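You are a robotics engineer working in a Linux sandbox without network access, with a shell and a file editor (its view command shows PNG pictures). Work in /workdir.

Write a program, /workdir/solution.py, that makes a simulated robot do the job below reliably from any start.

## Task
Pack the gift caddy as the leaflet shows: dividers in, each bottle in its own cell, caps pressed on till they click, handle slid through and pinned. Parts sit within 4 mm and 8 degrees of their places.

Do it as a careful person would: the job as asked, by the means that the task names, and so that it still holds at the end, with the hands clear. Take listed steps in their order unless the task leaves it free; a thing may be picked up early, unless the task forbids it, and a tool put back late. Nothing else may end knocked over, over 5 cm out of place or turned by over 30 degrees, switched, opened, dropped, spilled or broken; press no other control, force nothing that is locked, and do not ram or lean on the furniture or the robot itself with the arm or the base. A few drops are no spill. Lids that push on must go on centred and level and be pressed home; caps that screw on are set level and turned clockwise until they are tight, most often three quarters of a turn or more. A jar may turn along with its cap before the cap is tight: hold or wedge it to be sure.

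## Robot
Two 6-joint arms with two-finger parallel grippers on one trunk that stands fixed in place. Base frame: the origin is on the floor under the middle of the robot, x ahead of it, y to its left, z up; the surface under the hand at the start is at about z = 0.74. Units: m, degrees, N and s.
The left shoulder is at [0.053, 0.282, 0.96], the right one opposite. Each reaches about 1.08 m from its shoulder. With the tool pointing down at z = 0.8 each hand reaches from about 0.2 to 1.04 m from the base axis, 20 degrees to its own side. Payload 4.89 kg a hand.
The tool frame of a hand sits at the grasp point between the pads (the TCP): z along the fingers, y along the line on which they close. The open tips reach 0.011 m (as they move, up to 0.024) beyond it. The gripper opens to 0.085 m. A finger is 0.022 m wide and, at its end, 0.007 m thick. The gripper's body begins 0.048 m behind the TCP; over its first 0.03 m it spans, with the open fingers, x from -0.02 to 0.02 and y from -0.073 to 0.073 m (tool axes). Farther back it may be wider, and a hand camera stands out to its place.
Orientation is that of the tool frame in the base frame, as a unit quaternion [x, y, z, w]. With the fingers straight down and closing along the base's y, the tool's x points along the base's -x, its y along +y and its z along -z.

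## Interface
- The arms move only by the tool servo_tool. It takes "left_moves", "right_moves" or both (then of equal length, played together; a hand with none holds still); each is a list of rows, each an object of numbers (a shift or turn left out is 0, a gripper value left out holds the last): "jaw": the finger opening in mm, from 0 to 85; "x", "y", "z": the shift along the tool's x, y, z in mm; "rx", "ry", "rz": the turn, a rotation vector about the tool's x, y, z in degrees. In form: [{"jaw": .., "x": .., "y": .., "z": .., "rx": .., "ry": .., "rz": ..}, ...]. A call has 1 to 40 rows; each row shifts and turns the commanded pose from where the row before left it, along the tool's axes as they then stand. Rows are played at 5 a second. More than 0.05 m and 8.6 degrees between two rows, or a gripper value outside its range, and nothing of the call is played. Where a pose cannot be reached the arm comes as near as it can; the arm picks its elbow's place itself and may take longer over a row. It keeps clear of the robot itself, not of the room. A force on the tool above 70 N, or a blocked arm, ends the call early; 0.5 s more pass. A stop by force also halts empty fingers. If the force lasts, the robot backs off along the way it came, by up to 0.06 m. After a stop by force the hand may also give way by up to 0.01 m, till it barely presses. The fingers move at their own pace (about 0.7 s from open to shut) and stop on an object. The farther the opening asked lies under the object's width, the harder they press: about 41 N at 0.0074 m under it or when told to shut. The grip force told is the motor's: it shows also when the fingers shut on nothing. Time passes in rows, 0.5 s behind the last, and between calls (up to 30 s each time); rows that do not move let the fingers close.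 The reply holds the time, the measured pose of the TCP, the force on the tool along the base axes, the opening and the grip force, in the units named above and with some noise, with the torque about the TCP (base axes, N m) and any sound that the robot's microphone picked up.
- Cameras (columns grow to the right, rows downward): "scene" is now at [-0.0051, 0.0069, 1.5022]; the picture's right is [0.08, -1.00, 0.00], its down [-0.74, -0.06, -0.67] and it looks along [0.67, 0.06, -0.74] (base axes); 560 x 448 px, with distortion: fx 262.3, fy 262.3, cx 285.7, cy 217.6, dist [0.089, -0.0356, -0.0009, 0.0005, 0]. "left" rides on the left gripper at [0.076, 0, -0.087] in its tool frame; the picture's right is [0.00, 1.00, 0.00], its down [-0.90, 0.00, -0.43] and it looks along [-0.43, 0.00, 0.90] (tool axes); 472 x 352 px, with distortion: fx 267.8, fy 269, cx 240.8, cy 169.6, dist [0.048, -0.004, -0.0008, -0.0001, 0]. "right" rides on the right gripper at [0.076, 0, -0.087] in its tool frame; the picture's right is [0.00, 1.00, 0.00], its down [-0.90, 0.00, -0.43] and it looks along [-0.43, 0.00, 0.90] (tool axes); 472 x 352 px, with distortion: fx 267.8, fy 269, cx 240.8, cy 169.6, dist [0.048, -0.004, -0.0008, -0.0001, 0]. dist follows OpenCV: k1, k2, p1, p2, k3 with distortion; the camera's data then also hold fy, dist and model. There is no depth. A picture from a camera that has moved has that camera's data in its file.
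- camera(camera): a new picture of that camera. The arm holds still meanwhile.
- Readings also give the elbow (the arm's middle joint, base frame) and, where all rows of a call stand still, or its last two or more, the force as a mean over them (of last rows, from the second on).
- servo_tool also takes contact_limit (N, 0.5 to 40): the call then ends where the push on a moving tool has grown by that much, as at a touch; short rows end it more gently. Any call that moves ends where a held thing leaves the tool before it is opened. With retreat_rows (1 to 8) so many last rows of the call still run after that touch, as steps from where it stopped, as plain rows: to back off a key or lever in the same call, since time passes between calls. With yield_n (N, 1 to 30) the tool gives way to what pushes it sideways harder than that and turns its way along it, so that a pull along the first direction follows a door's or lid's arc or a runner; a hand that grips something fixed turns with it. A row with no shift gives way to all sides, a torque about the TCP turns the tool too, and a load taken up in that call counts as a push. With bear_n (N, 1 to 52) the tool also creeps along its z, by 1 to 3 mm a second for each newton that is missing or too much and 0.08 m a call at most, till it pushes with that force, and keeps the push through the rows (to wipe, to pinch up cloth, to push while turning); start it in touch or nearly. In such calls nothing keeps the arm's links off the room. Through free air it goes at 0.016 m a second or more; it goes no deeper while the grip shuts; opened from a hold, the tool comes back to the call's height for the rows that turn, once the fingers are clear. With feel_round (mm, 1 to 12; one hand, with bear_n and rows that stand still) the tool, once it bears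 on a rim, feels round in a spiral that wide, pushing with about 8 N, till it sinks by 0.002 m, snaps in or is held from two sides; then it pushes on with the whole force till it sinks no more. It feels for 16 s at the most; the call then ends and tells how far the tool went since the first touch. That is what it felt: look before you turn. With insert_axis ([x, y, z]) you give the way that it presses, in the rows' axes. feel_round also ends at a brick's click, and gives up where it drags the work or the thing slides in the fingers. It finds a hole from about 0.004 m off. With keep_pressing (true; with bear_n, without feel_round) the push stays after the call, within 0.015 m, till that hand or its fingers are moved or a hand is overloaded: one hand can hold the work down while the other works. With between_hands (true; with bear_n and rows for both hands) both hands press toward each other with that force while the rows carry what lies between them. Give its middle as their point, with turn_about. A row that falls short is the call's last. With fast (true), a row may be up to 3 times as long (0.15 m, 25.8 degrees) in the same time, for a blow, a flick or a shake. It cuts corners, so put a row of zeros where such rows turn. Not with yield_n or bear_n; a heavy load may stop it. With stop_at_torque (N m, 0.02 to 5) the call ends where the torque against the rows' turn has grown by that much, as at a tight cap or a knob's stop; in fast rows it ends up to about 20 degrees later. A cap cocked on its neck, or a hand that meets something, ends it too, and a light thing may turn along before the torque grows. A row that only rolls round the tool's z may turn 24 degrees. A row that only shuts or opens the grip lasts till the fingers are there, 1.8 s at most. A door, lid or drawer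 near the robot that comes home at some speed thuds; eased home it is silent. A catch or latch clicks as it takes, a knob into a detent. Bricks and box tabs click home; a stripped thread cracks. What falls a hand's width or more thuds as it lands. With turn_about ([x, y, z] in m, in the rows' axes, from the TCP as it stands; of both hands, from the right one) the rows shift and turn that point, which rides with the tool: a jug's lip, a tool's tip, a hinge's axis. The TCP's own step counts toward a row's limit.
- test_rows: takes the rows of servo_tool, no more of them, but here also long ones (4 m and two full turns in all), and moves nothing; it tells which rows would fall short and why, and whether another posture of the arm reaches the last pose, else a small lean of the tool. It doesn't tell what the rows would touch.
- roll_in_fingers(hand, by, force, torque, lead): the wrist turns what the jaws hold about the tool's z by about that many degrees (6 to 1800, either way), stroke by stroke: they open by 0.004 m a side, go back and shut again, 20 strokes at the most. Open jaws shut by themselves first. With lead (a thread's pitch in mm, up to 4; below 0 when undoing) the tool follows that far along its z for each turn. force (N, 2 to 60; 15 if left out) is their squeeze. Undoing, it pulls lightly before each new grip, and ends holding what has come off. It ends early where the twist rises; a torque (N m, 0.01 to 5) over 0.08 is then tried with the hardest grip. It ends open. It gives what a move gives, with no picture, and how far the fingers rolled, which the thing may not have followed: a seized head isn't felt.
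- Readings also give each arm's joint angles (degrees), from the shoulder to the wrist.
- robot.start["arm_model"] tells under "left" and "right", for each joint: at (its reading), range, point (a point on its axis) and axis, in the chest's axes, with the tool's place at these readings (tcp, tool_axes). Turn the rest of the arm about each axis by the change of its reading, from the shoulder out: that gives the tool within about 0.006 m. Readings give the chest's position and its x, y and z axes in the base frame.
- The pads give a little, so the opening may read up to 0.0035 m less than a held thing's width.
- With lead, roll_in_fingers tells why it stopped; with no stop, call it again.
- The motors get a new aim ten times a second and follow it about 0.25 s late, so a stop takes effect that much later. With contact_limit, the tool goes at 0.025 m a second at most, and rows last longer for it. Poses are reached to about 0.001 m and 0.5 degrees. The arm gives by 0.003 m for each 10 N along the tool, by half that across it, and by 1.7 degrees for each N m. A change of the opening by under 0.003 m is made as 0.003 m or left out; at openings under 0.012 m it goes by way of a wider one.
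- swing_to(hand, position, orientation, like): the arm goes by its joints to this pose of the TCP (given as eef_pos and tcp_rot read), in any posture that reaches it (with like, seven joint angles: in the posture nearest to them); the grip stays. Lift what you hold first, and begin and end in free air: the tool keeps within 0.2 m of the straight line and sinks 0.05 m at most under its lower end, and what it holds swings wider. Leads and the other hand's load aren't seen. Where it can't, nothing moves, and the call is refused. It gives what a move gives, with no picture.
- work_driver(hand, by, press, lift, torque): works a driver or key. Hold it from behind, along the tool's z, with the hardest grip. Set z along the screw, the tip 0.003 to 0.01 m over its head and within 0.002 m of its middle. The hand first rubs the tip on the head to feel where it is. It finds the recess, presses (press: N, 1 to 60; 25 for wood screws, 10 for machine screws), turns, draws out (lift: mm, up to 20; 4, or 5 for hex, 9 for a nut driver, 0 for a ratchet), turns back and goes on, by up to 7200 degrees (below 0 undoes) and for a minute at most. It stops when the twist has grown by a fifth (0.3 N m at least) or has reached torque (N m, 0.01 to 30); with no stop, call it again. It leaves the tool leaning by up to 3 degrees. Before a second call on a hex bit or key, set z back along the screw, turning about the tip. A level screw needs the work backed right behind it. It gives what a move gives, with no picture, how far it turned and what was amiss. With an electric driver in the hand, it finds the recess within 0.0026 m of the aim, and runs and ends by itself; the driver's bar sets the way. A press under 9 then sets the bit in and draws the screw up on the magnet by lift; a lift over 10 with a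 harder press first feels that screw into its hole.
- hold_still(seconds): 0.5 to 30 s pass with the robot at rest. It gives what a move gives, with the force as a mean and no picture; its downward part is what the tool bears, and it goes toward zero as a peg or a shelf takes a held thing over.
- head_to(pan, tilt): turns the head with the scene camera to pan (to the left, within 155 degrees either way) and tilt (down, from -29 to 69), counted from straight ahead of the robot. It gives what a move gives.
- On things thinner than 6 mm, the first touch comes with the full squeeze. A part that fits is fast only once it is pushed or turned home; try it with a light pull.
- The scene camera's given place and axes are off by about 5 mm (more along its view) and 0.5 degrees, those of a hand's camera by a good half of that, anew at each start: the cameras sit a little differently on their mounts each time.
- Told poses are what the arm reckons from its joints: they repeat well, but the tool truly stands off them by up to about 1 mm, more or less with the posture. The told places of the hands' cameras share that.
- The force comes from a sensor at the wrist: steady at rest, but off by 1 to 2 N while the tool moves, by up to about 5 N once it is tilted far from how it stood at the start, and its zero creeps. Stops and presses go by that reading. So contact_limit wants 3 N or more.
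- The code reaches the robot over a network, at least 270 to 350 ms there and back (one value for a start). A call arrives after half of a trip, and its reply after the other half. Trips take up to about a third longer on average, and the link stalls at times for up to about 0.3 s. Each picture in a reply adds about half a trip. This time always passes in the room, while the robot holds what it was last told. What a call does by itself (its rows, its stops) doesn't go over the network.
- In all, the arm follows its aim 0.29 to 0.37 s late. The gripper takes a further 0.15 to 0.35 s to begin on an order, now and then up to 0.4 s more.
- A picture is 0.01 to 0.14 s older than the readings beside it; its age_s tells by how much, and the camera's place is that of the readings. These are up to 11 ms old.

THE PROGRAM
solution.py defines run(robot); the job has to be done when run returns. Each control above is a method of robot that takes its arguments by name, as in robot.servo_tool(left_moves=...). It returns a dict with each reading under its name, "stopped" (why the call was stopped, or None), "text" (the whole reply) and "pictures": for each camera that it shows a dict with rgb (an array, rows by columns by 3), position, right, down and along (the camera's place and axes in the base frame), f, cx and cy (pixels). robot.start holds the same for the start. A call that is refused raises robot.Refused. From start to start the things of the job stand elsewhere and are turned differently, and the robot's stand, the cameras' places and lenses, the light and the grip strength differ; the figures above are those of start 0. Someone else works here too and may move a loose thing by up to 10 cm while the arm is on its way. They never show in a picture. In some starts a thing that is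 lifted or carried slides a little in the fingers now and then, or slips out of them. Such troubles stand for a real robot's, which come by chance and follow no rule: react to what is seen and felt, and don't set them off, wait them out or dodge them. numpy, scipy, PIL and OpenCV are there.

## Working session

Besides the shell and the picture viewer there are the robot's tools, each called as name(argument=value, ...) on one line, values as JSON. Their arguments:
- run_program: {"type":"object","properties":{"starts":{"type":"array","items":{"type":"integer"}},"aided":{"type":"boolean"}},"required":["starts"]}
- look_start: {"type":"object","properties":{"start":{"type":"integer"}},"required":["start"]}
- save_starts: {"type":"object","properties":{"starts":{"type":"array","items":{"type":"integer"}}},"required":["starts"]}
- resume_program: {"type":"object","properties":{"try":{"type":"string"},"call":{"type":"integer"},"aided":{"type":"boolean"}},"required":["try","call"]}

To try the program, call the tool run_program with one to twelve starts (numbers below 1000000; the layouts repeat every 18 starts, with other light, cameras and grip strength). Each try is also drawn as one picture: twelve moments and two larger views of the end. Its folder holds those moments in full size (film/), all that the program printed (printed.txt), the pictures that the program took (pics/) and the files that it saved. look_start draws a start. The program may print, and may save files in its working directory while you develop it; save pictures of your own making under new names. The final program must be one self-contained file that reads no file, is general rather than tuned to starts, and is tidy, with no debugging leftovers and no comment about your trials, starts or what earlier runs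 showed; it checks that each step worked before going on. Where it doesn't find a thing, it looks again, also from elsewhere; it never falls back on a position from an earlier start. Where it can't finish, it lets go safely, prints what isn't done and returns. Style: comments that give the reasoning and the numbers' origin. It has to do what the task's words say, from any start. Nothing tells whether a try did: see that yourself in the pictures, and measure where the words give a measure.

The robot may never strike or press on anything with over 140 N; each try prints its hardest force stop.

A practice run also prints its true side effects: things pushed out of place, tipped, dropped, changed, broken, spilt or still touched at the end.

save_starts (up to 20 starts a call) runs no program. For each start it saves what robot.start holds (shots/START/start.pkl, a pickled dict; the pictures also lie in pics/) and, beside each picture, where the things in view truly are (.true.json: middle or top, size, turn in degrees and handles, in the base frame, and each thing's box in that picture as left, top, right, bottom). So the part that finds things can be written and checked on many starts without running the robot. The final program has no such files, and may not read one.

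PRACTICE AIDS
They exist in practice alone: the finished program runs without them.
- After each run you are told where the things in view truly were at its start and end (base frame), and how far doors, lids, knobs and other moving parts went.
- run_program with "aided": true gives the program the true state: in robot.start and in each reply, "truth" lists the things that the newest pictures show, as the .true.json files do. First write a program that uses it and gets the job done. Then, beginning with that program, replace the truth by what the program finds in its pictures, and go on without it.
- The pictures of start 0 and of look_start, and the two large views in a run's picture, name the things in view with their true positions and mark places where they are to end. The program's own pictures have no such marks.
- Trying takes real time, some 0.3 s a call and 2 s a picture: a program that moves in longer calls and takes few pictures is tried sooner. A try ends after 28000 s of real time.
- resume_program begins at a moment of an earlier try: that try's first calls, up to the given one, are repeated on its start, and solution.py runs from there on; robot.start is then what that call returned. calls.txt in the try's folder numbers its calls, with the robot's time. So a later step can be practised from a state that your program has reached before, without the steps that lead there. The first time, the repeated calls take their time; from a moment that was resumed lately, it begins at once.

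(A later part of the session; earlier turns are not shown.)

```bash
cd /workdir && cat src/60_scene.py src/70_workshop.py src/75_planner.py
```

```text
# ---------------------------------------------------------------------------
# What is known about the table
# ---------------------------------------------------------------------------

class Scene:
    """The parts in the leaflet's order, where they are, and what else is in the way."""

    def __init__(self):
        self.caddy = Part("caddy", CADDY_KIND)
        self.rack = Part("rack", RACK_KIND)
        self.dividers = [Part("long divider", LONG_KIND, self.caddy, shift(z=FLOOR))] + [
            Part("short divider", SHORT_KIND, self.caddy, shift(x, 0, FLOOR) @ turn(z=90)) for x in (-23, 23)]
        self.bottles = [Part(name + " bottle", BOTTLE_KIND, self.caddy, shift(*cell, FLOOR))
                        for name, cell in CELLS.items()]
        self.caps = [Part("cap", CAP_KIND, bottle, shift(z=BOTTLE_HEIGHT - 17.0)) for bottle in self.bottles]
        self.handle = Part("handle", HANDLE_KIND, self.caddy, shift(-1, 0, HOLE))
        self.pin = Part("pin", PIN_KIND, self.handle, shift(PIN_HOLE, 0, 12) @ turn(y=90))
        self.parts = [self.caddy, self.rack] + self.dividers + self.bottles + self.caps + [self.handle, self.pin]
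        self.backdrop = np.zeros((0, 3))
        self.top = None

    def bodies(self, *ignored):
        """The (shape, pose) of each known part, but for these and what they carry."""
        return [part.body for part in self.parts
                if part.pose is not None and not any(map(part.rides_on, ignored))]

    def obstacles(self, *ignored):
        return Obstacles(np.concatenate(
            [self.backdrop] + [place(pose, shape.skin) for shape, pose in self.bodies(*ignored)]))

    @contextlib.contextmanager
    def supposing(self, poses):
        """For planning: let these parts stand at other poses (None: gone) for a while."""
        before = [(part.holder, part.local) for part in poses]
        for part, pose in poses.items():
            part.put(None, pose)
        yield
        for part, (holder, local) in zip(poses, before):
            part.holder, part.local = holder, local

    def room_map(self, *ignored):
        """For each cell of the table, how far it is to the nearest thing or edge."""
        free = self.top.copy()
        for shape, pose in self.bodies(*ignored):
            free[Survey.footprint(shape, pose)] = False
        return ndimage.distance_transform_edt(np.pad(free, 1))[1:-1, 1:-1] * Survey.CELL

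    def free_places(self, part, rest, trouble, movable=()):
        """Poses for a part to lie as `rest`, best first: little `trouble` (in mm), much room.

        Places from which `movable` parts must first be cleared come later.
        """
        room, cleared = self.room_map(part), self.room_map(part, *movable)
        plan = np.unique(np.round(place(rest, part.kind.shape.skin)[:, :2] / 10.0), axis=0) * 10.0
        spots = np.array(box(range(460, 881, 15), range(-330, 481, 15), (0,)))[:, :2]
        found = []
        for yaw in range(-180, 180, 15):
            cells = Survey.cells(spots[:, None] + plan @ turn(z=yaw)[:2, :2].T)
            cells = tuple(np.moveaxis(np.clip(cells, 0, np.array(Survey.SIZE) - 1), -1, 0))
            crowding = 45.0 - np.minimum(room[cells], 45.0)
            costs = 8.0 * crowding.max(1) + 30.0 * crowding.mean(1)
            found += [(cost + trouble(x, y, yaw), x, y, yaw)
                      for (x, y), cost, margin in zip(spots, costs, cleared[cells].min(1)) if margin > 18.0]
        return (on_table(*spot[1:]) @ rest for spot in sorted(found))

    def spot(self, survey, shape, rest, count, slack):
        """Up to `count` places where this shape lies, carved out and then checked by its edges."""
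        turns = slack[5] > 0
        fits = []
        for score, pose in survey.candidates(shape, rest, range(0, 360, 6) if turns else [0], count + 3,
                                             self.bodies()):
            views = survey.best_views(pose, self.bodies())
            fit = max((Fit(shape, pose @ twin, views, slack, self.bodies()) for twin in HALF_TURNS[:1 + turns]),
                      key=lambda fit: fit.share)
            note("  spot", round(score, 2), round(fit.share, 2), fit.count, fit.pose[:2, 3])  #dev
            if fit.share > 0.45:
                fits.append((score + fit.share, fit.pose))
        poses = []
        for _, pose in sorted(fits, key=lambda fit: -fit[0]):
            if all(apart((shape, other), (shape, pose)) > 0.0 for other in poses):
                poses.append(pose)
        return poses[:count]

    def fit_on_table(self, part, views, slack):
        """Fit a part that can only have slid and turned on what it stands on."""
        upright_and_round = part.kind.twins is ALL_ROUND and abs(part.pose[2, 2]) > 0.9
        return Fit(*part.body, views, (slack, slack, 0, 0, 0, 0 if upright_and_round else slack),
                   self.bodies(part), shift(*part.pose[:3, 3]))

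    def identify(self, survey):
        """Forget the parts that are no longer where they were, and search for all that are missing."""
        for part in self.parts:
            if part.holder is None and part.pose is not None:
                fit = self.fit_on_table(part, survey.best_views(part.pose, self.bodies(part)), 4.0)
                note("  still there", part.name, round(fit.share, 2))  #dev
                part.pose = fit.pose if fit.share > 0.55 else None
        if self.caddy.pose is None:
            for pose in self.spot(survey, CADDY, np.eye(4), 1, (8, 8, 0, 0, 0, 6)):
                front = label_in_front(pose, survey.views, self.bodies())
                if front is not None:
                    self.caddy.pose = pose if front else pose @ turn(z=180.0)
        if self.rack.pose is None:
            for pose in self.spot(survey, RACK, np.eye(4), 1, (10, 10, 0, 0, 0, 6)):
                self.read_rack(pose, survey.views)
        missing = [bottle for bottle in self.bottles if bottle.pose is None]
        if missing:
            poses = self.spot(survey, BOTTLE, np.eye(4), len(missing), (8, 8, 0, 0, 0, 0))
            wanted = [self.bottles.index(bottle) for bottle in missing]
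            votes = np.array([label_votes(pose, survey.views, self.bodies() + [
                (BOTTLE, other) for other in poses if other is not pose]) for pose in poses]).reshape(-1, 6)
            note(votes)  #dev
            for row, column in zip(*linear_sum_assignment(-votes[:, wanted])):
                if votes[row, wanted[column]] > 0.15:
                    missing[column].pose = poses[row]
        for parts, slack in (([self.handle], (12, 6, 0, 0, 0, 4)), (self.caps, (6, 6, 0, 0, 0, 0)),
                             ([self.pin], (10, 6, 0, 0, 0, 12))):
            missing = [part for part in parts if part.pose is None]
            if missing:
                kind = missing[0].kind
                for part, pose in zip(missing, self.spot(survey, kind.shape, kind.rest, len(missing), slack)):
                    part.pose = pose

    def read_rack(self, pose, views):
        """The dividers stand in the rack 35 mm apart and 6 mm up, the long one outermost."""
        views = sorted(views, key=lambda view: np.linalg.norm(view.eye - pose[:3, 3]))[:6]
        self.rack.pose = max((pose @ twin for twin in HALF_TURNS), key=lambda rack: Fit(
            LONG_DIVIDER, rack @ shift(0, 35, 6), views, (2, 2, 0, 0, 0, 1), [(RACK, rack)]).share)
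        for divider, y in zip(self.dividers, (35, 0, -35)):
            if divider.local is None:
                divider.put(self.rack, self.rack.pose @ shift(0, y, 6))


class Obstacles:
    """Points on the things that a hand, its load and its arm must keep clear of."""

    FAR = 40.0          # larger gaps are not told apart
    ARM_RADIUS = 60.0
    GUARD = 130.0       # the robot itself stops an arm's middle line about this far from the other's

    def __init__(self, points):
        self.points, self.spines = points, []

    def add_arm(self, arm, pose, joints):
        """Count the other arm in, standing so."""
        links, hand = arm.kinematics.spine(joints)
        ball = self.ARM_RADIUS * unit(np.array(box(*[(-1, 0, 1)] * 3), float))
        skins = [place(pose, hand_shape(arm.jaw).skin[::3]), (links[:, None] + ball).reshape(-1, 3)]
        if arm.load:
            skins.append(place(pose @ arm.hold, arm.load.kind.shape.skin))
        self.points = np.concatenate([self.points] + skins)
        self.spines.append((links, hand))
        return self

    def gap(self, shape, pose):
        corners = place(pose, shape.bounds)
        near = self.within(corners, self.FAR)
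        local = place(inverse(pose), near)
        close = (local > shape.bounds[0] - self.FAR) & (local < shape.bounds[-1] + self.FAR)
        return shape.distance(local[close.all(1)]).min(initial=self.FAR)

    def within(self, points, reach):
        return self.points[((self.points > points.min(0) - reach) & (self.points < points.max(0) + reach)).all(1)]

    def arm_gap(self, kinematics, joints):
        links, hand = kinematics.spine(joints)
        reach = self.ARM_RADIUS + self.FAR
        gaps = [cdist(links, self.within(links, reach)).min(initial=reach) - self.ARM_RADIUS,
                links[:, 2].min() - TABLE - self.ARM_RADIUS]
        for other_links, other_hand in self.spines:
            gaps += [cdist(np.r_[links, hand], other_links).min() - self.GUARD,
                     cdist(links, other_hand).min() - self.GUARD]
        return min(gaps)


# ---------------------------------------------------------------------------
# Getting about
# ---------------------------------------------------------------------------

class Workshop:
    """Both arms over the scene: looking round, and moving without touching anything."""

    # Poses of the left hand (x, y, z, yaw, lean) from which, with their mirror images
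    # for the right one, each spot of the table is seen from several sides.
    OUTLOOKS = ((600, 330, 1100, 0, 20), (600, 330, 1100, 90, 0), (740, 330, 1090, 90, 25),
                (830, 330, 1090, 130, 25), (780, 300, 1090, 0, -5), (700, 330, 1090, -90, 20),
                (620, 300, 1080, -70, -20))
    MIDDLE = 75.0  # y of the middle of the laid table

    def __init__(self, robot):
        self.robot = robot
        self.arms = [Arm(robot, "left"), Arm(robot, "right")]
        self.scene = Scene()

    def move_both(self, goals):
        rows = {}
        for arm, goal in zip(self.arms, goals):
            rows[arm.name + "_moves"] = rows_through(arm.pose, line(arm.pose, goal, arm.STRIDE))
            rows[arm.name + "_moves"][0]["jaw"] = 85.0
        count = max(map(len, rows.values())) + 1
        reply = self.robot.servo_tool(fast=True, **{
            name: moves + [{}] * (count - len(moves)) for name, moves in rows.items()})
        for arm in self.arms:
            arm.read(reply)

    def survey(self):
        """Look the table over with both hand cameras, from above everything on it."""
        shots = [[(arm.pose, self.robot.start["pictures"][arm.name])] if arm.mount is None else []
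                 for arm in self.arms]
        for x, y, z, yaw, lean in self.OUTLOOKS:
            self.move_both([shift(x, self.MIDDLE + arm.side * (y - self.MIDDLE), z)
                            @ pointing_down(arm.side * yaw, lean) for arm in self.arms])
            for arm, taken in zip(self.arms, shots):
                taken.append((arm.pose, arm.snap()))
        self.move_both([self.parking(arm) for arm in self.arms])
        views = []
        for arm, taken in zip(self.arms, shots):
            if arm.mount is None:
                arm.calibrate(taken)
            views += [arm.view(picture)[1] for _, picture in taken]
        survey = Survey(views)
        self.scene.identify(survey)
        self.scene.backdrop = survey.backdrop(self.scene.bodies())
        self.scene.top = survey.top(self.scene.bodies())
        note("survey: missing", [part.name for part in self.scene.parts if part.pose is None])  #dev

    @staticmethod
    def parking(arm):
        return shift(450, arm.side * 490, 1080) @ pointing_down()

    def other(self, arm):
        return self.arms[1 - self.arms.index(arm)]

    def park(self, arm):
        if max(gap(arm.pose, self.parking(arm))) > 20.0:
            self.travel(arm, self.parking(arm))

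    def comfort(self, arm, poses, jaw, obstacles):
        """The least room, in mm, that the hand and the arm have at these poses.

        A degree of a joint's remaining range counts as one mm.
        """
        least = obstacles.FAR
        for pose in poses:
            least = min(least, obstacles.gap(hand_shape(jaw), pose))
            if least < 0.0:
                return least
            joints = arm.kinematics.posture(pose)
            least = min(least, arm.kinematics.margin(joints))
            if least < 0.0:
                return least
            least = min(least, obstacles.arm_gap(arm.kinematics, joints))
        return least

    def route(self, arm, goal, jaw=None):
        """The legs of the lowest free way up, across and down to `goal`, or None."""
        other = self.other(arm)
        obstacles = self.scene.obstacles(arm.load).add_arm(other, other.pose, other.joints)
        bodies = [(hand_shape(max(arm.jaw, round(jaw or 0))), np.eye(4))]
        if arm.load:
            bodies.append((arm.load.kind.shape, arm.hold))

        def room(pose):
            return min(obstacles.gap(shape, pose @ local) for shape, local in bodies)

        def via(pose, height):
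            """Above `pose`, and nearer to the shoulder if that is out of reach."""
            lowest = min(place(pose @ local, shape.corners)[:, 2].min() for shape, local in bodies)
            pose = raised(pose, max(TABLE + height - lowest, 0.0))
            for _ in range(8):
                joints = arm.kinematics.posture(pose)
                if joints is not None and joints[2] > 15.0:
                    break
                pose = shift(*(25.0 * unit(arm.kinematics.points[0] - pose[:3, 3])[:2])) @ pose
            return pose

        def room_along(legs):
            """Least room on the way; straight up or down, that of the end will do."""
            least, joints = obstacles.FAR, arm.joints
            for leg, allowance in zip(legs, (18.0 - room(arm.pose), 0.0, 18.0 - room(goal))):
                for pose in leg:
                    joints = arm.kinematics.solve(pose, joints)
                    if arm.kinematics.margin(joints) < -3.0:
                        return -90.0
                    least = min(least, room(pose) + max(allowance, 0.0), obstacles.arm_gap(arm.kinematics, joints))
                    if least < 0.0:
                        return least
            return least

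        # Someone may have moved a bottle, so long ways pass over bottle height anyway.
        near = np.linalg.norm((goal - arm.pose)[:2, 3]) < 40.0
        best = (-90.0, None)
        for height, long_way in itertools.product((0, 140, 190, 230, 320)[not near:], (False, True)):
            stops = [arm.pose, via(arm.pose, height), via(goal, height), goal]
            ways = list(zip(stops, stops[1:], (False, long_way, False)))
            least = room_along([line(a, b, 20.0, turned) for a, b, turned in ways])
            best = max(best, (least, ways), key=lambda option: option[0])
            if least > 15.0:
                break
        note("  travel", arm.name, goal[:3, 3], "room", round(best[0]), "h", height, long_way)  #dev
        if best[0] < 4.0:
            return None
        return [line(a, b, arm.STRIDE, turned) for a, b, turned in best[1]
                if turned or max(gap(a, b)) > 0.01] or [[goal]]

    def travel(self, arm, goal, jaw=None):
        legs = self.route(arm, goal, jaw)
        if legs is None:
            raise Failed(f"the {arm.name} arm has no free way")
        arm.follow(legs, jaw)


# ---------------------------------------------------------------------------
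# Choosing hands, grips and places
# ---------------------------------------------------------------------------

class Planner(Workshop):

    HOVER = 60.0   # from this far above a grip the camera has the part in its middle
    OPENING = 16.0  # the jaws come down this much wider than the part

    def nearest_arms(self, pose):
        return sorted(self.arms, key=lambda arm: -arm.side * (pose[1, 3] - self.MIDDLE))

    def best_pick(self, arm, part, pose, grip, obstacles):
        """Of the sides from which a part at `pose` can be taken, the roomiest: (room, its pose)."""
        best, jaw = (-90.0, None), round(grip.width + self.OPENING)
        for twin in part.kind.twins:
            tool = pose @ twin @ grip.pose
            level = abs(tool[2, 1]) < 0.14
            if level and tool[2, 2] < -0.5 and place(tool, hand_shape(jaw).corners)[:, 2].min() > TABLE:
                room = self.comfort(arm, [tool, raised(tool, self.HOVER)], jaw, obstacles)
                # Of equally roomy ones, that with the camera toward the robot turns the wrist least.
                best = max(best, (min(room, 20.0) - tool[0, 0], pose @ twin), key=lambda option: option[0])
        return best

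    def best_seat(self, arm, part, grip, obstacles):
        """Of the ways round that a part may go in, the one with most room: (room, seat)."""
        best = (-90.0, None)
        for twin in part.kind.twins:
            poses = [pose @ grip.pose for pose in part.way_in(part.seat @ twin)[::-1]]
            if poses[0][2, 2] < -0.5:
                room = self.comfort(arm, poses, round(grip.width + part.kind.play), obstacles)
                best = max(best, (room, part.seat @ twin), key=lambda option: option[0])
        return best

    def plan(self, part, pose):
        """(arm, grip, pose, seat) with which a part at `pose` can be taken and packed, or None."""
        obstacles = self.scene.obstacles(part)
        most, best = 2.0, None
        for arm, grip in itertools.product(self.nearest_arms(pose), part.kind.grips):
            taking, turned = self.best_pick(arm, part, pose, grip, obstacles)
            if taking > most:
                seating, seat = self.best_seat(arm, part, grip, obstacles)
                if min(taking, seating) > most:
                    most, best = min(taking, seating) + 0.5, (arm, grip, turned, seat)
                if most > 7.0:
                    break
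        note("plan", part.name, round(most, 1), best and best[0].name)  #dev
        return best

    def lookouts(self, arm):
        """Poses from which the other hand sees this one's load go in from the side, the best first."""
        watcher, part = self.other(arm), arm.load
        way = part.way_in(part.seat)
        tools = [pose @ inverse(arm.hold) for pose in (way[-2], way[-1], way[0])]
        obstacles = self.scene.obstacles(part)
        for tool in tools:
            joints = arm.kinematics.posture(tool)
            obstacles.add_arm(arm, tool, arm.joints if joints is None else joints)
        edges = place(way[-2], part.kind.shape.edges[:, 0])
        edges = edges[:: len(edges) // 60]
        target = (edges.mean(0) + place(self.scene.caddy.pose, (0, 0, 110))) / 2.0
        screens = self.scene.bodies(part) + [(hand_shape(arm.jaw), tools[0])]
        options = []
        for yaw, dip, distance in itertools.product(range(0, 360, 15), (25, 40), (280, 340, 400)):
            # The camera looks 25 degrees across its own tool.
            pose = pointing_down(yaw, dip - 65.0)
            camera = pose @ watcher.mount
            eye = target - distance * camera[:3, 2]
            pose[:3, 3] = eye - camera[:3, 3]
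            across = abs(unit(edges.mean(0) - eye) @ tools[0][:3, 1])
            if across > 0.35:
                hidden = np.any([shape.hides(place(inverse(at), eye), place(inverse(at), edges), 1.0)
                                 for shape, at in screens], axis=0)
                options.append((across * (1.0 - hidden.mean()) * 280.0 / distance, pose))
        for worth, pose in sorted(options, key=lambda option: -option[0]):
            if worth > 0.2 and self.comfort(watcher, [pose], 85, obstacles) > 22.0:
                note("lookout", round(worth, 2))  #dev
                yield pose

    def serves(self, station, moved):
        """Whether the rest of the job can be done with the caddy there and these parts moved."""
        scene = self.scene
        # Both arms bring bottles, so both must reach all cells with some range to spare.
        for arm, x in itertools.product(self.arms, (-GABLE_IN, GABLE_IN)):
            over = station @ shift(x, 0, 260.0) @ turn(z=-heading(station)) @ pointing_down()
            if arm.kinematics.margin(arm.kinematics.posture(over)) < 10.0:
                return False
        with scene.supposing({scene.caddy: station, **moved}):
            for part in [scene.pin, scene.handle] + scene.dividers[::-1]:
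                # Only the dividers go in while the bottles still stand about.
                gone = scene.dividers if part in scene.dividers else scene.dividers + scene.bottles + scene.caps
                obstacles = scene.obstacles(part, *gone)
                with scene.supposing({scene.handle: station @ scene.handle.seat}):
                    if not part.done and self.best_seat(self.arms[0], part, part.kind.grips[0], obstacles)[0] < 3.0:
                        return False
        return True

    def carriers(self, part):
        """A function that tells how a part can be carried to a goal: (arm, grip, from, to) or None."""
        obstacles = self.scene.obstacles(part)
        picks = [(arm, grip) + self.best_pick(arm, part, part.pose, grip, obstacles)
                 for grip in (*part.kind.spare, *part.kind.grips) for arm in self.nearest_arms(part.pose)]
        picks = sorted((pick for pick in picks if pick[2] > 3.0), key=lambda pick: -min(pick[2], 12.0))
        if not picks:
            raise Failed(f"no hand can take the {part.name} where it is")

        def carrier(goal):
            around = self.scene.obstacles(part)
            for arm, grip, _, pose in picks:
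                room, turned = self.best_pick(arm, part, goal, grip, around)
                if room > 6.0:
                    return arm, grip, pose, turned
            return None

        return carrier

    def choose_station(self):
        """A good place for the caddy, and the parts that stand in its way there."""
        scene = self.scene
        carrier = self.carriers(scene.caddy)
        movable = [part for part in scene.bottles + scene.caps + [scene.pin]
                   if part.pose is not None and part.holder is None]
        # Handiest is the middle of the table, with the label toward the robot.
        for station in scene.free_places(scene.caddy, np.eye(4), lambda x, y, yaw: (
                math.hypot(x - 660, y - self.MIDDLE) + 0.5 * abs(wrap(yaw + 90))), movable):
            in_the_way = {part: None for part in movable if apart((CADDY, station), part.body) < 18.0}
            if self.serves(station, in_the_way):
                with scene.supposing(in_the_way):
                    if carrier(station):
                        return station, in_the_way
        raise Failed("there is no room to work round the caddy")
```

```bash
cd /workdir && cat src/80_job.py dev/harness.py dev/build.py dev/resume.py dev/lg.sh dev/mock.py dev/rl.py dev/fits.py
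```

```text
# ---------------------------------------------------------------------------
# The job
# ---------------------------------------------------------------------------

class Packer(Planner):

    ATTEMPTS = 4

    # -- seeing

    def see(self, part, views, slack, frame=None):
        fit = Fit(*part.body, views, slack, self.scene.bodies(part), frame)
        show(part, fit)  #dev
        return fit

    def see_where_it_lies(self, part, view):
        """Correct a part's place from close by; tells by how much."""
        before = part.pose
        # A divider in the rack is seen edge-on, the rack itself plainly.
        anchor = part.holder or part
        fit = self.scene.fit_on_table(anchor, [view], 8.0)
        show(anchor, fit)  #dev
        if fit.share < 0.6:
            raise Failed(f"the {anchor.name} is not where it was")
        anchor.pose = fit.pose
        if anchor is not part:
            fit = self.see(part, [view], (0.5, 1.5, 0, 0, 0, 1))
            if fit.share < 0.5:
                raise Failed(f"the {part.name} is not in the {anchor.name}")
            part.pose = fit.pose
        return max(gap(before, part.pose))

    def caddy_in(self, view):
        # Height and tilt are left a little free: they take up the arm's own errors.
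        caddy = self.scene.caddy
        others = [part.body for part in self.scene.parts if part is not caddy and part.pose is not None]
        fit = Fit(*caddy.body, [view], (6, 6, 2, 0.4, 0.4, 4), others)
        show(caddy, fit)  #dev
        if fit.share < 0.55:
            raise Failed("the caddy is not where it was")
        return fit.pose

    def views_of_caddy(self, arm, watcher=None):
        """A picture from each hand; the caddy in both ties the second to the first."""
        caddy, views = self.scene.caddy, [arm.look()]
        caddy.pose = self.caddy_in(views[0])
        if watcher:
            views.append(watcher.look())
            views[1].hands.append((hand_shape(arm.jaw), arm.pose))
            views[1].pose = caddy.pose @ inverse(self.caddy_in(views[1])) @ views[1].pose
        return views

    def see_load(self, arm, views):
        """Measure how the part sits in the fingers: it can shift and swing only between the pads."""
        pads = arm.pose @ shift(z=reach_of_tips(arm.jaw) - 8.0)
        fit = self.see(arm.load, views, (3, 0.3, 3, 0.3, 3, 0.3), pads)
        if fit.share < 0.7:
            wide = self.see(arm.load, views, (10, 0.3, 10, 0.3, 12, 0.3), pads)
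            wide = Fit(arm.load.kind.shape, wide.pose, views, (3, 0.3, 3, 0.3, 3, 0.3),
                       self.scene.bodies(arm.load), pads)
            fit = max(fit, wide, key=lambda fit: fit.share)
        if fit.share < 0.5:
            raise Failed(f"the {arm.load.name} has slipped in the fingers")
        arm.load.pose = fit.pose
        note("    hold vs grip", six(arm.hold @ arm.grip.pose))  #dev

    # -- taking and leaving

    def grasp(self, arm, part, grip):
        """Look at a part from close above, then take it and lift it clear."""
        self.park(self.other(arm))
        for _ in range(3):
            self.travel(arm, raised(part.pose @ grip.pose, self.HOVER), jaw=grip.width + self.OPENING)
            if self.see_where_it_lies(part, arm.look()) < 4.0:
                break
        tool = part.pose @ grip.pose
        arm.move(raised(tool, 32.0))
        if arm.feel([tool], 10.0):
            raise Failed(f"the fingers met something beside the {part.name}")
        arm.set_jaw(0.0)
        note("  grasp", six(inverse(tool) @ arm.pose), "w", round(arm.width, 1), arm.force)  #dev
        if not max(grip.width - 4.0, 0.5 * grip.width) < arm.width < grip.width + 2.0:
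            arm.set_jaw(grip.width + self.OPENING)
            raise Failed(f"the fingers missed the {part.name}")
        # The pads centre the part between them; along them it stays as it stood.
        miss = (inverse(tool) @ arm.pose)[:3, 3]
        arm.load, arm.grip = part, grip
        part.holder, part.local = arm, shift(-miss[0], 0.0, -miss[2]) @ inverse(grip.pose)
        arm.move(raised(arm.pose, 25.0))

    def release(self, arm, holder, pose):
        part, arm.load = arm.load, None
        part.put(holder, pose)
        arm.set_jaw(arm.grip.width + part.kind.play)

    def put_down(self, arm, pose):
        self.see_load(arm, [arm.look()])
        self.travel(arm, raised(pose, 20.0) @ inverse(arm.hold))
        self.see_load(arm, [arm.look()])
        arm.move(raised(pose, 8.0) @ inverse(arm.hold))
        arm.feel([raised(pose, -2.0) @ inverse(arm.hold)], 4.0, 2.0)
        note("  down", six(inverse(pose) @ arm.load.pose), arm.force)  #dev
        self.release(arm, None, pose)
        arm.move(raised(arm.pose, self.HOVER))

    def places_near(self, part):
        x0, y0 = part.pose[:2, 3]
        places = self.scene.free_places(part, part.kind.rest, lambda x, y, yaw: math.hypot(x - x0, y - y0))
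        return itertools.islice(places, 3000)

    def relocate(self, part, good, places=None):
        """Carry a part to the nearest place that is `good` and that a hand can manage."""
        carrier = self.carriers(part)
        for goal in places or self.places_near(part):
            way = good(goal) and carrier(goal)
            if way:
                arm, grip, part.pose, goal = way
                note("relocate", part.name, goal[:2, 3], round(heading(goal)), arm.name)  #dev
                self.grasp(arm, part, grip)
                self.put_down(arm, goal)
                self.see_where_it_lies(part, arm.look())
                return
        raise Failed(f"the {part.name} cannot be brought to a better place")

    def settle_caddy(self):
        scene = self.scene
        if self.serves(scene.caddy.pose, {}):
            return
        station, in_the_way = self.choose_station()
        for part in list(in_the_way):
            self.relocate(part, lambda pose: apart((CADDY, station), (part.kind.shape, pose)) > 40.0
                          and self.serves(station, {**in_the_way, part: pose}))
            del in_the_way[part]
        self.relocate(scene.caddy, lambda pose: True, [station])

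    # -- packing

    def post_watcher(self, arm):
        """Bring the other hand's camera round to the side, if there is room for it."""
        watcher = self.other(arm)
        for pose in itertools.islice(self.lookouts(arm), 6):
            legs = self.route(watcher, pose, 85.0)
            if legs:
                watcher.follow(legs, 85.0)
                return watcher
        return None

    def align(self, arm, watcher):
        """Look at the load and at what takes it; gives the tool's poses on the way in."""
        part = arm.load
        views = self.views_of_caddy(arm, watcher)
        if part.base is not self.scene.caddy:
            fit = self.see(part.base, views, (2, 2, 0.5, 0, 0, 0))
            if fit.share < 0.5:
                raise Failed(f"the {part.base.name} is not in its place")
            part.base.pose = fit.pose
        self.see_load(arm, views)
        note("  off", six(inverse(part.base.pose @ part.seat) @ part.pose))  #dev
        return [pose @ inverse(arm.hold) for pose in part.way_in(part.seat)]

    def push_home(self, arm, gate, seat, search):
        """Slide the load from the gate to its seat; tells whether it got there."""
        kind = arm.load.kind
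        inward, length = unit((seat - gate)[:3, 3]), gap(gate, seat)[0]

        def depth():
            return (arm.pose - gate)[:3, 3] @ inward

        for _ in range(5):
            # Slowly where it enters and where it ends, and 2 mm on, to be sure of the end.
            before, poses, stops = depth(), [arm.pose], ((3, 3), (16, 2), (length - 5, 5), (length + 2, 2))
            for distance, step in stops:
                if distance > before + 1.0:
                    poses += line(poses[-1], shift(*(inward * distance)) @ gate, step)
            arm.play(poses[1:], contact_limit=kind.push)
            note("  end", six(inverse(arm.load.base.pose @ arm.load.seat) @ arm.load.pose), arm.force)  #dev
            if depth() > length - 4.0:
                return True
            # A mere graze lets it go on at the next push.
            if depth() < before + 1.5:
                if not search:
                    break
                search = False
                before = arm.pose
                arm.play([arm.pose] * 2, bear_n=10.0, feel_round=4.0,
                         insert_axis=(inward @ arm.pose[:3, :3]).tolist())
                moved = (arm.pose - before)[:3, 3]
                gate = shift(*(moved - inward * (moved @ inward))) @ gate
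                note("  felt", moved)  #dev
        return False

    def insert(self, arm, watcher):
        part = arm.load
        for attempt in range(4):
            tools = self.align(arm, watcher)
            if not arm.feel(tools[:-1], 8.0):
                gate, seat = self.align(arm, watcher)[-2:]
                if self.push_home(arm, gate, seat, search=attempt > 0):
                    self.release(arm, part.base, part.base.pose @ part.seat)
                    arm.move(shift(*(-4.0 * unit((seat - gate)[:3, 3]))) @ raised(arm.pose, self.HOVER))
                    return
            back = min(range(len(tools) - 1), key=lambda k: gap(tools[k], arm.pose)[0])
            arm.feel(tools[back::-1], 20.0)
        raise Failed(f"the {part.name} does not go in")

    def check_seated(self, arm, part, watcher):
        fit = self.see(part, self.views_of_caddy(arm, watcher), (2, 2, 4, 0, 0, 0))
        if fit.share < 0.5:
            part.put(None, None)
            raise Failed(f"the {part.name} is not in its place")
        part.pose = fit.pose

    def press_cap(self, arm, cap):
        """Press with the shut fingertips: in the grip the pads would slide from 25 N on."""
        # The hand keeps the attitude in which it brought the cap, as that has room.
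        over = shift(*(place(cap.pose, (0, 0, CAP_HEIGHT)) - arm.pose[:3, 3])) @ arm.pose
        tips = place(over, finger_shape(0).corners)
        lowest = tips[tips[:, 2] < tips[:, 2].min() + 1.0].mean(0)
        touch = shift(*(over[:3, 3] - lowest)) @ over
        arm.move(raised(touch, 40.0), jaw=0.0)
        arm.move(raised(touch, 8.0))
        rest = arm.force[2]
        arm.feel([raised(touch, -3.0)], 8.0, 2.0)
        # The arm gives 3 mm for each 10 N, so each of these steps adds about 10 N.
        for _ in range(8):
            note("  press", arm.pose[2, 3] - touch[2, 3], arm.force, arm.clicked)  #dev
            if arm.clicked or arm.force[2] - rest > 50.0:
                break
            arm.feel([raised(arm.pose, -2.5)], 20.0, 1.5)
        arm.move(raised(touch, self.HOVER))
        if not arm.clicked:
            raise Failed("a cap does not click")

    def pack(self, part):
        if part.pose is None:
            raise Failed(f"the {part.name} is not to be seen")
        plan = self.plan(part, part.pose)
        if plan is None:
            self.relocate(part, lambda pose: self.plan(part, pose))
            plan = self.plan(part, part.pose)
        arm, grip, part.pose, part.seat = plan
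        self.grasp(arm, part, grip)
        self.travel(arm, part.way_in(part.seat)[0] @ inverse(arm.hold))
        watcher = self.post_watcher(arm) if part.kind.watched else None
        arm.clicked = False
        self.insert(arm, watcher)
        self.check_seated(arm, part, watcher)
        if part.kind is CAP_KIND:
            self.press_cap(arm, part)
        part.done = True

    # -- when something goes wrong

    def recover(self):
        """Empty the hands, take them out of the way and look at everything anew."""
        for arm in self.arms:
            if arm.load:
                raise SystemError("holding")
        for arm in sorted(self.arms, key=lambda arm: -arm.pose[2, 3]):
            self.park(arm)
        self.survey()

    def persist(self, step):
        for attempt in range(self.ATTEMPTS):
            try:
                return step()
            except (Failed, self.robot.Refused) as trouble:
                print(f"Trying again, as {trouble}.")
                note("TROUBLE", trouble)  #dev
                dev_look(self)  #dev
                self.recover()
        raise Failed("gave up")

    def steps(self):
        scene = self.scene
        return [self.survey] + [functools.partial(self.persist, step) for step in [self.settle_caddy] + [
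            functools.partial(self.pack, part) for part in scene.parts[2:]]] + [
            functools.partial(self.park, arm) for arm in self.arms]


def run(robot):
    packer = Packer(robot)
    for number, step in enumerate(packer.steps()):
        checkpoint(packer, number)  #dev
        step()


# ======================= development harness =======================
import pickle, time, os, re, io, base64, traceback
from PIL import Image, ImageDraw
np.set_printoptions(suppress=True, linewidth=200, precision=1)
DEV = dict(calls=0, t=0.0, fits=0, truth=None, log=[])
def six(T): return np.r_[T[:3, 3], rotvec(T)]
def note(*a):
    if 'file' not in DEV: DEV['file'] = open('log.txt', 'w')
    print(f"[{DEV['calls']} {DEV['t']:.0f}s]", *a, flush=True, file=DEV['file'])
def checkpoint(packer, number):
    note('=== step', number)
    robots = [packer.robot] + [a.robot for a in packer.arms]
    packer.robot = packer.arms[0].robot = packer.arms[1].robot = None
    try: pickle.dump(dump(packer), open(f"state{number:02d}_call{DEV['calls']}.pkl", 'wb'))
    finally: packer.robot, packer.arms[0].robot, packer.arms[1].robot = robots
def dump(packer):
    S = packer.scene
    return dict(arms=[{k: v for k, v in vars(a).items() if k in ('told_mount', 'mount', 'gains')} for a in packer.arms],
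                parts=[dict(local=p.local, seat=p.seat, done=p.done, holder=p.holder and S.parts.index(p.holder)) for p in S.parts], backdrop=S.backdrop, top=S.top)
def restore(packer, d):
    S = packer.scene
    for a, v in zip(packer.arms, d['arms']): vars(a).update(v)
    for p, v in zip(S.parts, d['parts']): vars(p).update(v); p.holder = None if v['holder'] is None else S.parts[v['holder']]
    S.backdrop, S.top = d['backdrop'], d['top']
def sounds(text): return [l for l in text.split('\n') if not re.match(r'(t:|stopped in|(left|right)[_ ](eef|tcp|wrist|grip|joint|elbow|mean)|chest|head|truth|(left|right) joints)', l)]
def draw_fit(f, k=0, size=(330, 270), pad=18):
    o = f.outlines[k]; hits = f.hits[sum(len(q.points) for q in f.outlines[:k]):][:len(o.points)] if f.count else np.zeros(len(o.points), bool)
    uv = o.view.project(place(f.pose, o.points)); h, w = o.view.rgb.shape[:2]
    x0, y0 = np.maximum(uv.min(0) - pad, 0).astype(int); x1, y1 = np.minimum(uv.max(0) + pad, (w, h)).astype(int)
    s = min(size[0] / (x1 - x0), size[1] / (y1 - y0))
    im = Image.fromarray(o.view.rgb[y0:y1, x0:x1]).resize((int((x1 - x0) * s), int((y1 - y0) * s)), Image.BICUBIC); d = ImageDraw.Draw(im)
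    for (u, v), k in zip((uv - (x0, y0) + .5) * s, hits): d.rectangle([u - .5, v - .5, u + .5, v + .5], fill=(0, 255, 0) if k else (255, 0, 0))
    d.text((2, 2), f"#{DEV['fits']} {f.share:.2f}", fill=(255, 255, 0))
    return im
def show(part, fit):
    DEV['fits'] += 1
    note(f"    fit{DEV['fits']} {part.name} {fit.share:.2f}/{fit.count} moved", six(inverse(part.pose) @ fit.pose), 'spread', fit.spread)
    try:
        os.makedirs('fits', exist_ok=True); ims = [draw_fit(fit, k) for k in range(len(fit.outlines))]
        W = Image.new('RGB', (sum(i.width for i in ims), max(i.height for i in ims)))
        for k, i in enumerate(ims): W.paste(i, (sum(j.width for j in ims[:k]), 0))
        W.save(f"fits/{DEV['fits']:03d}.png")
    except Exception as e: pass
class Spy:
    def __init__(self, robot): self.robot, self.start, self.Refused = robot, robot.start, robot.Refused; DEV['log'].append(('start', {}, robot.start))
    def __getattr__(self, name):
        def call(**kw):
            DEV['calls'] += 1
            r = getattr(self.robot, name)(**kw); DEV['t'] = r.get('t', DEV['t']); DEV['truth'] = r.get('truth', DEV['truth'])
            DEV['log'].append((name, kw, r))
            s = sounds(r.get('text', '')) if name != 'camera' else []
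            if s: note('   said', s)
            return r
        return call
_run = run
def run(robot):
    try: _run(Spy(robot))
    except Exception as e: note(traceback.format_exc()); print('EXC', repr(e)[:200], 'call', DEV['calls'])
    finally:
        if not DEV.get('replay'): pickle.dump(DEV['log'], open('log.pkl', 'wb'))
def dev_look(packer):
    for c in ('left','right','scene'): packer.robot.camera(camera=c)
import glob,sys,re
src=''.join(open(f).read() for f in sorted(glob.glob('/workdir/src/*.py')))
if 'final' in sys.argv: src=''.join(l for l in src.splitlines(True) if not l.rstrip().endswith('#dev'))
else: src+=open('/workdir/dev/harness.py').read()+''.join(open(f).read() for f in sys.argv[1:])
open('/workdir/solution.py','w').write(src); compile(src,'solution.py','exec'); print(len(src.splitlines()),'lines')
"""resume.py RUN STEP : build solution.py so that it goes on from that checkpoint"""
import sys,glob,pickle,base64,zlib,subprocess,re
run,step=sys.argv[1],int(sys.argv[2]); d=f'/workdir/runs/{run}'
f=glob.glob(f'{d}/state{step:02d}_call*.pkl')[0]; call=int(re.search(r'call(\d+)',f).group(1))
log=pickle.load(open(d+'/log.pkl','rb')); base=log[0][1].get('base',0)
start={k:v for k,v in log[0][2].items() if k not in('pictures','truth')}
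last={k:v for k,v in [r for n,kw,r in log[:call-base+1] if 'left_eef_pos' in r][-1].items() if k not in('pictures','truth')}
blob=base64.b64encode(zlib.compress(pickle.dumps((start,last,pickle.load(open(f,'rb')))))).decode()
open('/workdir/dev/_resume.py','w').write(f'''
import zlib
def _run(robot):
    start,last,state=pickle.loads(zlib.decompress(base64.b64decode("{blob}")))
    robot.start=dict(start,**{{k:v for k,v in last.items()}}); DEV['log'][0]=('start',dict(base={call}),robot.start); DEV['calls']={call}
    packer=Packer(robot); restore(packer,state)
    for number,step in list(enumerate(packer.steps()))[{step}:]:
        checkpoint(packer,number); step()
''')
subprocess.run(['python3','/workdir/dev/build.py','/workdir/dev/_resume.py']+sys.argv[3:]); print('resume',run,'call',call)
#!/bin/bash
# lg.sh RUN n : the n lines before each TROUBLE
grep -v "  spot\|still there" /workdir/runs/$1/log.txt | sed 's/ spread.*//; s/stopped in row/row/; s/the force on the tool changed by as much as/force/; s/  */ /g' | cut -c1-${4:-165} | grep -m${3:-1} -B$2 TROUBLE
"""kinematic mock with perfect sight: checks planning only.  mock.py RUN..."""
import sys,os,glob; sys.path.insert(0,'/workdir'); os.system('python3 /workdir/dev/build.py >/dev/null')
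import solution
from solution import *
V='-v' in sys.argv
solution.note=(lambda *a:print(*a)) if V else (lambda *a:LOG.append(' '.join(map(str,a))))
LOG=[]
class Robot:
    class Refused(Exception): pass
    def __init__(s,start): s.start=start; s.t=0
    def servo_tool(s,**kw):
        r=dict(stopped=None,text='',heard='snap'); n=0
        for a in s.arms:
            T,j,w=a.pose,a.joints,a.width
            for row in kw.get(a.name+'_moves',[]):
                six_=[row.get(k,0) for k in('x','y','z','rx','ry','rz')]; m=3 if kw.get('fast') else 1
                assert np.linalg.norm(six_[:3])<=50*m and np.linalg.norm(six_[3:])<=8.6*m,row
                T=T@nudge(six_); j=a.kinematics.solve(T,j); n+=1
                assert j is not None and a.kinematics.margin(j)>-6,('reach',j)
                if 'jaw' in row: w=row['jaw'] if row['jaw'] else (a.want.width if hasattr(a,'want') else 0)
            J=np.zeros(7); J[a.kinematics.used]=j
            r.update({a.name+'_eef_pos':T[:3,3]/1000,a.name+'_tcp_rot':Rotation.from_matrix(T[:3,:3]).as_quat(),a.name+'_joint angles':J,a.name+'_grip_width':w/1000,a.name+'_wrist_force':[0,0,0]})
        s.t+=n/5+1
        return r
class M(Packer):
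    def see(s,part,*a,**k): return type('F',(),dict(pose=part.pose,share=1))
    def see_where_it_lies(s,*a): return 0
    def views_of_caddy(s,*a): return []
    def see_load(s,*a): pass
    def grasp(s,arm,part,grip): arm.want=grip; super().grasp(arm,part,grip); del arm.want
    def persist(s,step): return step()
    def post_watcher(s,arm):
        w=super().post_watcher(arm)
        if w is None: s.blind.append(arm.load.name)
        return w
Arm.look=lambda s:None
def setup(name):
    d=f'/workdir/runs/{name}'; start=pickle.load(open(d+'/log.pkl','rb'))[0][2]
    st=pickle.load(open(glob.glob(d+'/state01*')[0],'rb')); R=Robot(start); P=M(R); R.arms=P.arms; P.blind=[]
    if 'packed' in st['parts'][0]:
        st['parts']=[dict(local=p['pose'],holder=None) for p in st['parts']]
        for k in (2,3,4): st['parts'][k]=dict(local=inverse(st['parts'][1]['local'])@st['parts'][k]['local'],holder=1)
    restore(P,st); P.move_both([P.parking(a) for a in P.arms]); return P
if __name__=='__main__':
  for name in [a for a in sys.argv[1:] if a!='-v']:
    P=setup(name); t=time.time(); LOG.clear(); res='ok'; c0=P.scene.caddy.pose; ts=[]
    try:
        for n,step in list(enumerate(P.steps()))[1:]: t1=time.time(); step(); ts.append(time.time()-t1)
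    except (Failed,AssertionError) as e: res=f'FAIL step {n}: {e!r}'[:120]+' | '+LOG[-1]
    c=P.scene.caddy.pose
    print(name,res,'| caddy',c0[:2,3].round(),round(heading(c0)),'->',c[:2,3].round(),round(heading(c)),'moved',[l.split()[1] for l in LOG if l.startswith('reloc')],'blind',P.blind,f'cpu {time.time()-t:.0f} ({max(ts or [0]):.0f}) sim {P.robot.t:.0f}',flush=True)
"""load a run: views with calibrated mounts"""
import sys,glob,pickle,os
sys.path.insert(0,'/workdir/dev')
from lib import *
import _all
_all.note=lambda *a:None
_all.show=lambda *a:None
def load_run(name):
    d=f'/workdir/runs/{name}'
    log=pickle.load(open(d+'/log.pkl','rb'))
    states=sorted(glob.glob(d+'/state*.pkl'))
    st=[s for s in (pickle.load(open(f,'rb')) for f in states) if s['arms'][0]][0]
    views={}; last=log[0][2]
    for i,(n,kw,r) in enumerate(log):
        if n=='camera':
            h=kw['camera']
            if h=='scene': continue
            a=st['arms'][h=='right']; p=r['pictures'][h]
            tool=told_pose(p)@inverse(a['told_mount'])
            v=View(p,tool@a['mount'],a['gains'],[(finger_shape(min(max(round(last[h+'_grip_width']*1000),0),85)),tool)]); v.tool=tool; v.hand=h
            views[i]=v
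        elif 'left_eef_pos' in r: last=r
    return log,views,st
def crop(v,pts,size=420,pad=14,marks=None):
    uv=v.project(pts); h,w=v.rgb.shape[:2]
    x0,y0=np.maximum(uv.min(0)-pad,0).astype(int); x1,y1=np.minimum(uv.max(0)+pad,(w,h)).astype(int)
    s=size/max(x1-x0,y1-y0)
    im=Image.fromarray(v.rgb[y0:y1,x0:x1]).resize((int((x1-x0)*s),int((y1-y0)*s)),Image.BICUBIC); d=ImageDraw.Draw(im)
    if marks is not None:
        for u,q in (v.project(marks)-(x0,y0)+.5)*s: d.rectangle([u-.5,q-.5,u+.5,q+.5],fill=(0,255,0))
    return im
def overlay(v,shape,pose,size=420,pad=14):
    o=Outline(shape,pose,v,[],5.0,[np.eye(4)])
    return crop(v,place(pose,shape.corners),size,pad,place(pose,o.points))
import sys; from PIL import Image
d=sys.argv[1]; cols=int(sys.argv[2]); ims=[]
for a in sys.argv[3:]:
    if a[0]=='p':
        import glob; ims.append(Image.open(glob.glob(f'/workdir/runs/{d}/pics/{int(a[1:]):03d}_*.png')[0]).convert('RGB'))
    elif a[0]=='F':
        import glob; ims.append(Image.open(sorted(glob.glob(f'/workdir/runs/{d}/film/*'))[int(a[1:])]).convert('RGB'))
    else: ims.append(Image.open(f'/workdir/runs/{d}/fits/{int(a):03d}.png'))
rows=[ims[i:i+cols] for i in range(0,len(ims),cols)]
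W=Image.new('RGB',(max(sum(i.width+3 for i in r) for r in rows),sum(max(i.height for i in r)+3 for r in rows))); y=0
for r in rows:
    x=0
    for i in r: W.paste(i,(x,y)); x+=i.width+3
    y+=max(i.height for i in r)+3
W.save('/workdir/pics/a.png')
```

```bash
cd /workdir && dev/lg.sh 011_start13 22 2; echo ======; dev/lg.sh 011_start14 15 3; ls runs/ | head -50
```

```text
[0 0s] === step 0
[22 26s] [[0. 0.7 0.3 0. 0. 0. ]
 [0. 0. 0.3 0. 0.6 0. ]
 [0. 0. 0.2 0. 0. 0.8]
 [0. 0. 1. 0. 0. 0. ]
 [0. 0. 0.4 0.3 0. 0. ]
 [0.7 0. 0.1 0. 0. 0. ]]
[22 26s] survey: missing []
[22 26s] === step 1
[22 26s] relocate green bottle [595. 0.] 0 right
[22 26s] travel right [635. 1.8 927.9] room 40 h 140 False
[24 59s] fit1 green bottle 0.90/230 moved [-0.3 -0.5 0. 0. 0. 0. ]
[27 66s] grasp [ 0. 0.5 -0.1 0.3 0. -0.2] w 18.0 [ 0. -0.2 0.2]
[29 68s] fit2 green bottle 0.88/184 moved [-0.2 0.5 -0.1 0.3 0.2 -0. ]
[29 68s] hold vs grip [-0.3 -0.1 0.2 -0.3 0.2 0. ]
[29 68s] travel right [594.7 0.1 888.1] room 40 h 140 False
[31 72s] fit3 green bottle 0.93/197 moved [-0. -0.1 -0.3 0. 0.1 -0. ]
[31 72s] hold vs grip [-0.5 -0.3 0.4 -0.3 0.3 0. ]
[33 76s] down [ 0.3 -0.5 -0.5 -0. -0.1 0.2] [ 0.3 -0.5 1.8]
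[36 79s] fit4 green bottle 0.93/239 moved [ 0.8 -0.3 0. 0. 0. 0. ]
[36 79s] TROUBLE the cap cannot be brought to a better place
--
[236 586s] hold vs grip [ 1. 0.3 -0.1 0.1 -0.3 -0. ]
[236 586s] off [ -6.4 3.2 110.6 0.2 -0.3 0.5]
[238 590s] fit88 caddy 0.99/115 moved [ 0.4 -0.2 -0.1 -0.3 -0.1 0.2]
[238 590s] fit89 yellow bottle 0.93/193 moved [ 0.1 -0. 0.1 -0.1 -0.1 -0. ]
[238 590s] hold vs grip [ 1.1 0.3 -0.3 0.1 -0.4 0. ]
[238 590s] off [-0.3 -0.2 57.1 0.1 0.2 -0.2]
[239 597s] end [ 0.5 -0.2 2. -0.1 -0.3 -0.2] [-0.4 -0.2 5.8]
[242 602s] fit90 caddy 1.00/189 moved [ 0.2 -0.2 0.3 -0. -0.1 -0. ]
[242 602s] fit91 yellow bottle 0.94/207 moved [ 0.6 0.2 0.6 0. 0. -0. ]
[242 602s] === step 11
[242 602s] plan cap 7.3 right
[242 602s] travel right [ 824.5 -123.4 832.6] room 21 h 190 True
[244 609s] fit92 cap 0.98/157 moved [-0.4 0.2 0. 0. 0. 0. ]
[247 616s] grasp [ 0.4 -0. -0.2 0.1 0.2 -0.1] w 24.8 [0. 0.3 0.8]
[248 618s] travel right [738.6 -29.4 932.5] room 18 h 190 True
[250 624s] fit93 caddy 0.97/347 moved [ 0.1 0. 0.5 0.1 -0. 0. ]
[250 624s] fit94 blue bottle 0.93/37 moved [ 2.1 0.1 -0. -0. 0. 0. ]
[250 624s] fit95 cap 0.97/113 moved [ 1.2 -0. -1.7 0. 2.6 -0. ]
[250 624s] hold vs grip [-3.1 -0. 2. -0. 2.6 0. ]
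[250 624s] off [-0.9 0.9 42.1 0.1 2.6 -0. ]
[252 628s] fit96 caddy 0.98/330 moved [ 0.2 0.3 -0.2 0. -0. 0. ]
[252 628s] fit97 blue bottle 0.00/0 moved [ 0. 0. 0. 0. -0. -0.]
[252 628s] TROUBLE the blue bottle is not in its place
======
[194 482s] fit89 caddy 0.96/190 moved [-0.1 0.3 0.7 -0. 0.2 0.1]
[194 482s] fit90 cap 0.96/153 moved [ 0.6 0.6 -1.3 -0. -0. -0. ]
[197 488s] press 1.1610771340627934 [-1.2 0. 7.7] False
[198 490s] press 0.961077134062748 [-0.7 -0.9 12.8] False
[199 492s] press 0.5610771340627707 [-1.2 -1.4 16.1] False
[200 493s] press 0.2610771340627025 [-1.7 -1.8 19.5] False
[201 495s] press -0.03892286593725203 [-1.2 -2.7 22.9] False
[202 497s] said ['heard: snap']
[202 497s] press -0.5389228659371383 [-2.4 -2.3 26.1] True
[203 499s] === step 12
[203 499s] plan cap 7.3 left
[203 499s] travel right [ 450. -490. 1080.] room 18 h 140 False
[204 503s] travel left [700.2 85.1 832.6] room 34 h 190 False
[206 508s] fit91 cap 0.99/159 moved [0.4 0.1 0. 0. 0. 0. ]
[209 515s] grasp [ 0.3 0.1 0.7 0.1 -0. 0. ] w 0.0 [ 0.8 0. -0.1]
[210 517s] TROUBLE the fingers missed the cap
--
[329 788s] end [-2.2 1.1 4.2 -0.4 -0.3 -0.4] [-1. 0.4 1.2]
[331 791s] fit138 caddy 0.93/199 moved [ 0.3 0. -0.6 0. -0.1 -0.1]
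[331 791s] fit139 red bottle 0.73/132 moved [ 2.3 0.4 0.1 0. -0. 0. ]
[331 791s] fit140 cap 0.80/98 moved [ 4.6 -0.1 -2.5 -0. -2.6 -0. ]
[331 791s] hold vs grip [-6.3 -0.2 6.2 0.2 2.5 -0. ]
[331 791s] off [ 3. 0.4 41.6 0.5 1. 0.1]
[333 794s] fit141 caddy 0.91/199 moved [-0.1 -0. 0.7 -0. 0. 0.1]
[333 794s] fit142 red bottle 0.66/105 moved [-0.2 -0.1 0.1 0. 0. -0. ]
[333 794s] fit143 cap 0.72/89 moved [ 1. -0.1 -1.1 -0. -1. -0. ]
[333 794s] hold vs grip [-6.7 -0.2 7.3 0.2 1.6 0. ]
[333 794s] off [ 0.9 0. 22.3 -0.3 -1. 0. ]
[334 800s] stop right row 18 (right hand): force [-0.5 -0.5 0.7]
[334 800s] end [-0.1 -0.1 3.5 -0.1 0.1 0.1] [-0.5 -0.5 0.7]
[337 804s] fit144 caddy 0.96/248 moved [-0. 0.1 -0.6 0. -0.1 -0.1]
[337 804s] fit145 cap 0.29/47 moved [ 1.7 -0.9 2.8 -0. 0. 0. ]
[337 804s] TROUBLE the cap is not in its place
[340 804s] travel right [ 450. -490. 1080.] room 37 h 140 True
[363 841s] survey: missing []
[363 841s] plan cap 7.0 left
[363 841s] travel left [938.4 257.3 831.9] room 17 h 230 False
[365 852s] fit146 cap 0.33/54 moved [-1.1 -0.3 0. 0. 0. 0. ]
[365 852s] TROUBLE the cap is not where it was
002_start1
003_start2
004_start2
005_start2
006_start0
006_start1
006_start11
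006_start3
006_start5
006_start7
007_start0
008_start0
008_start11
008_start7
009_start7
010_start0
011_start1
011_start10
011_start12
011_start13
011_start14
011_start2
011_start3
011_start4
011_start5
011_start6
011_start8
011_start9
```

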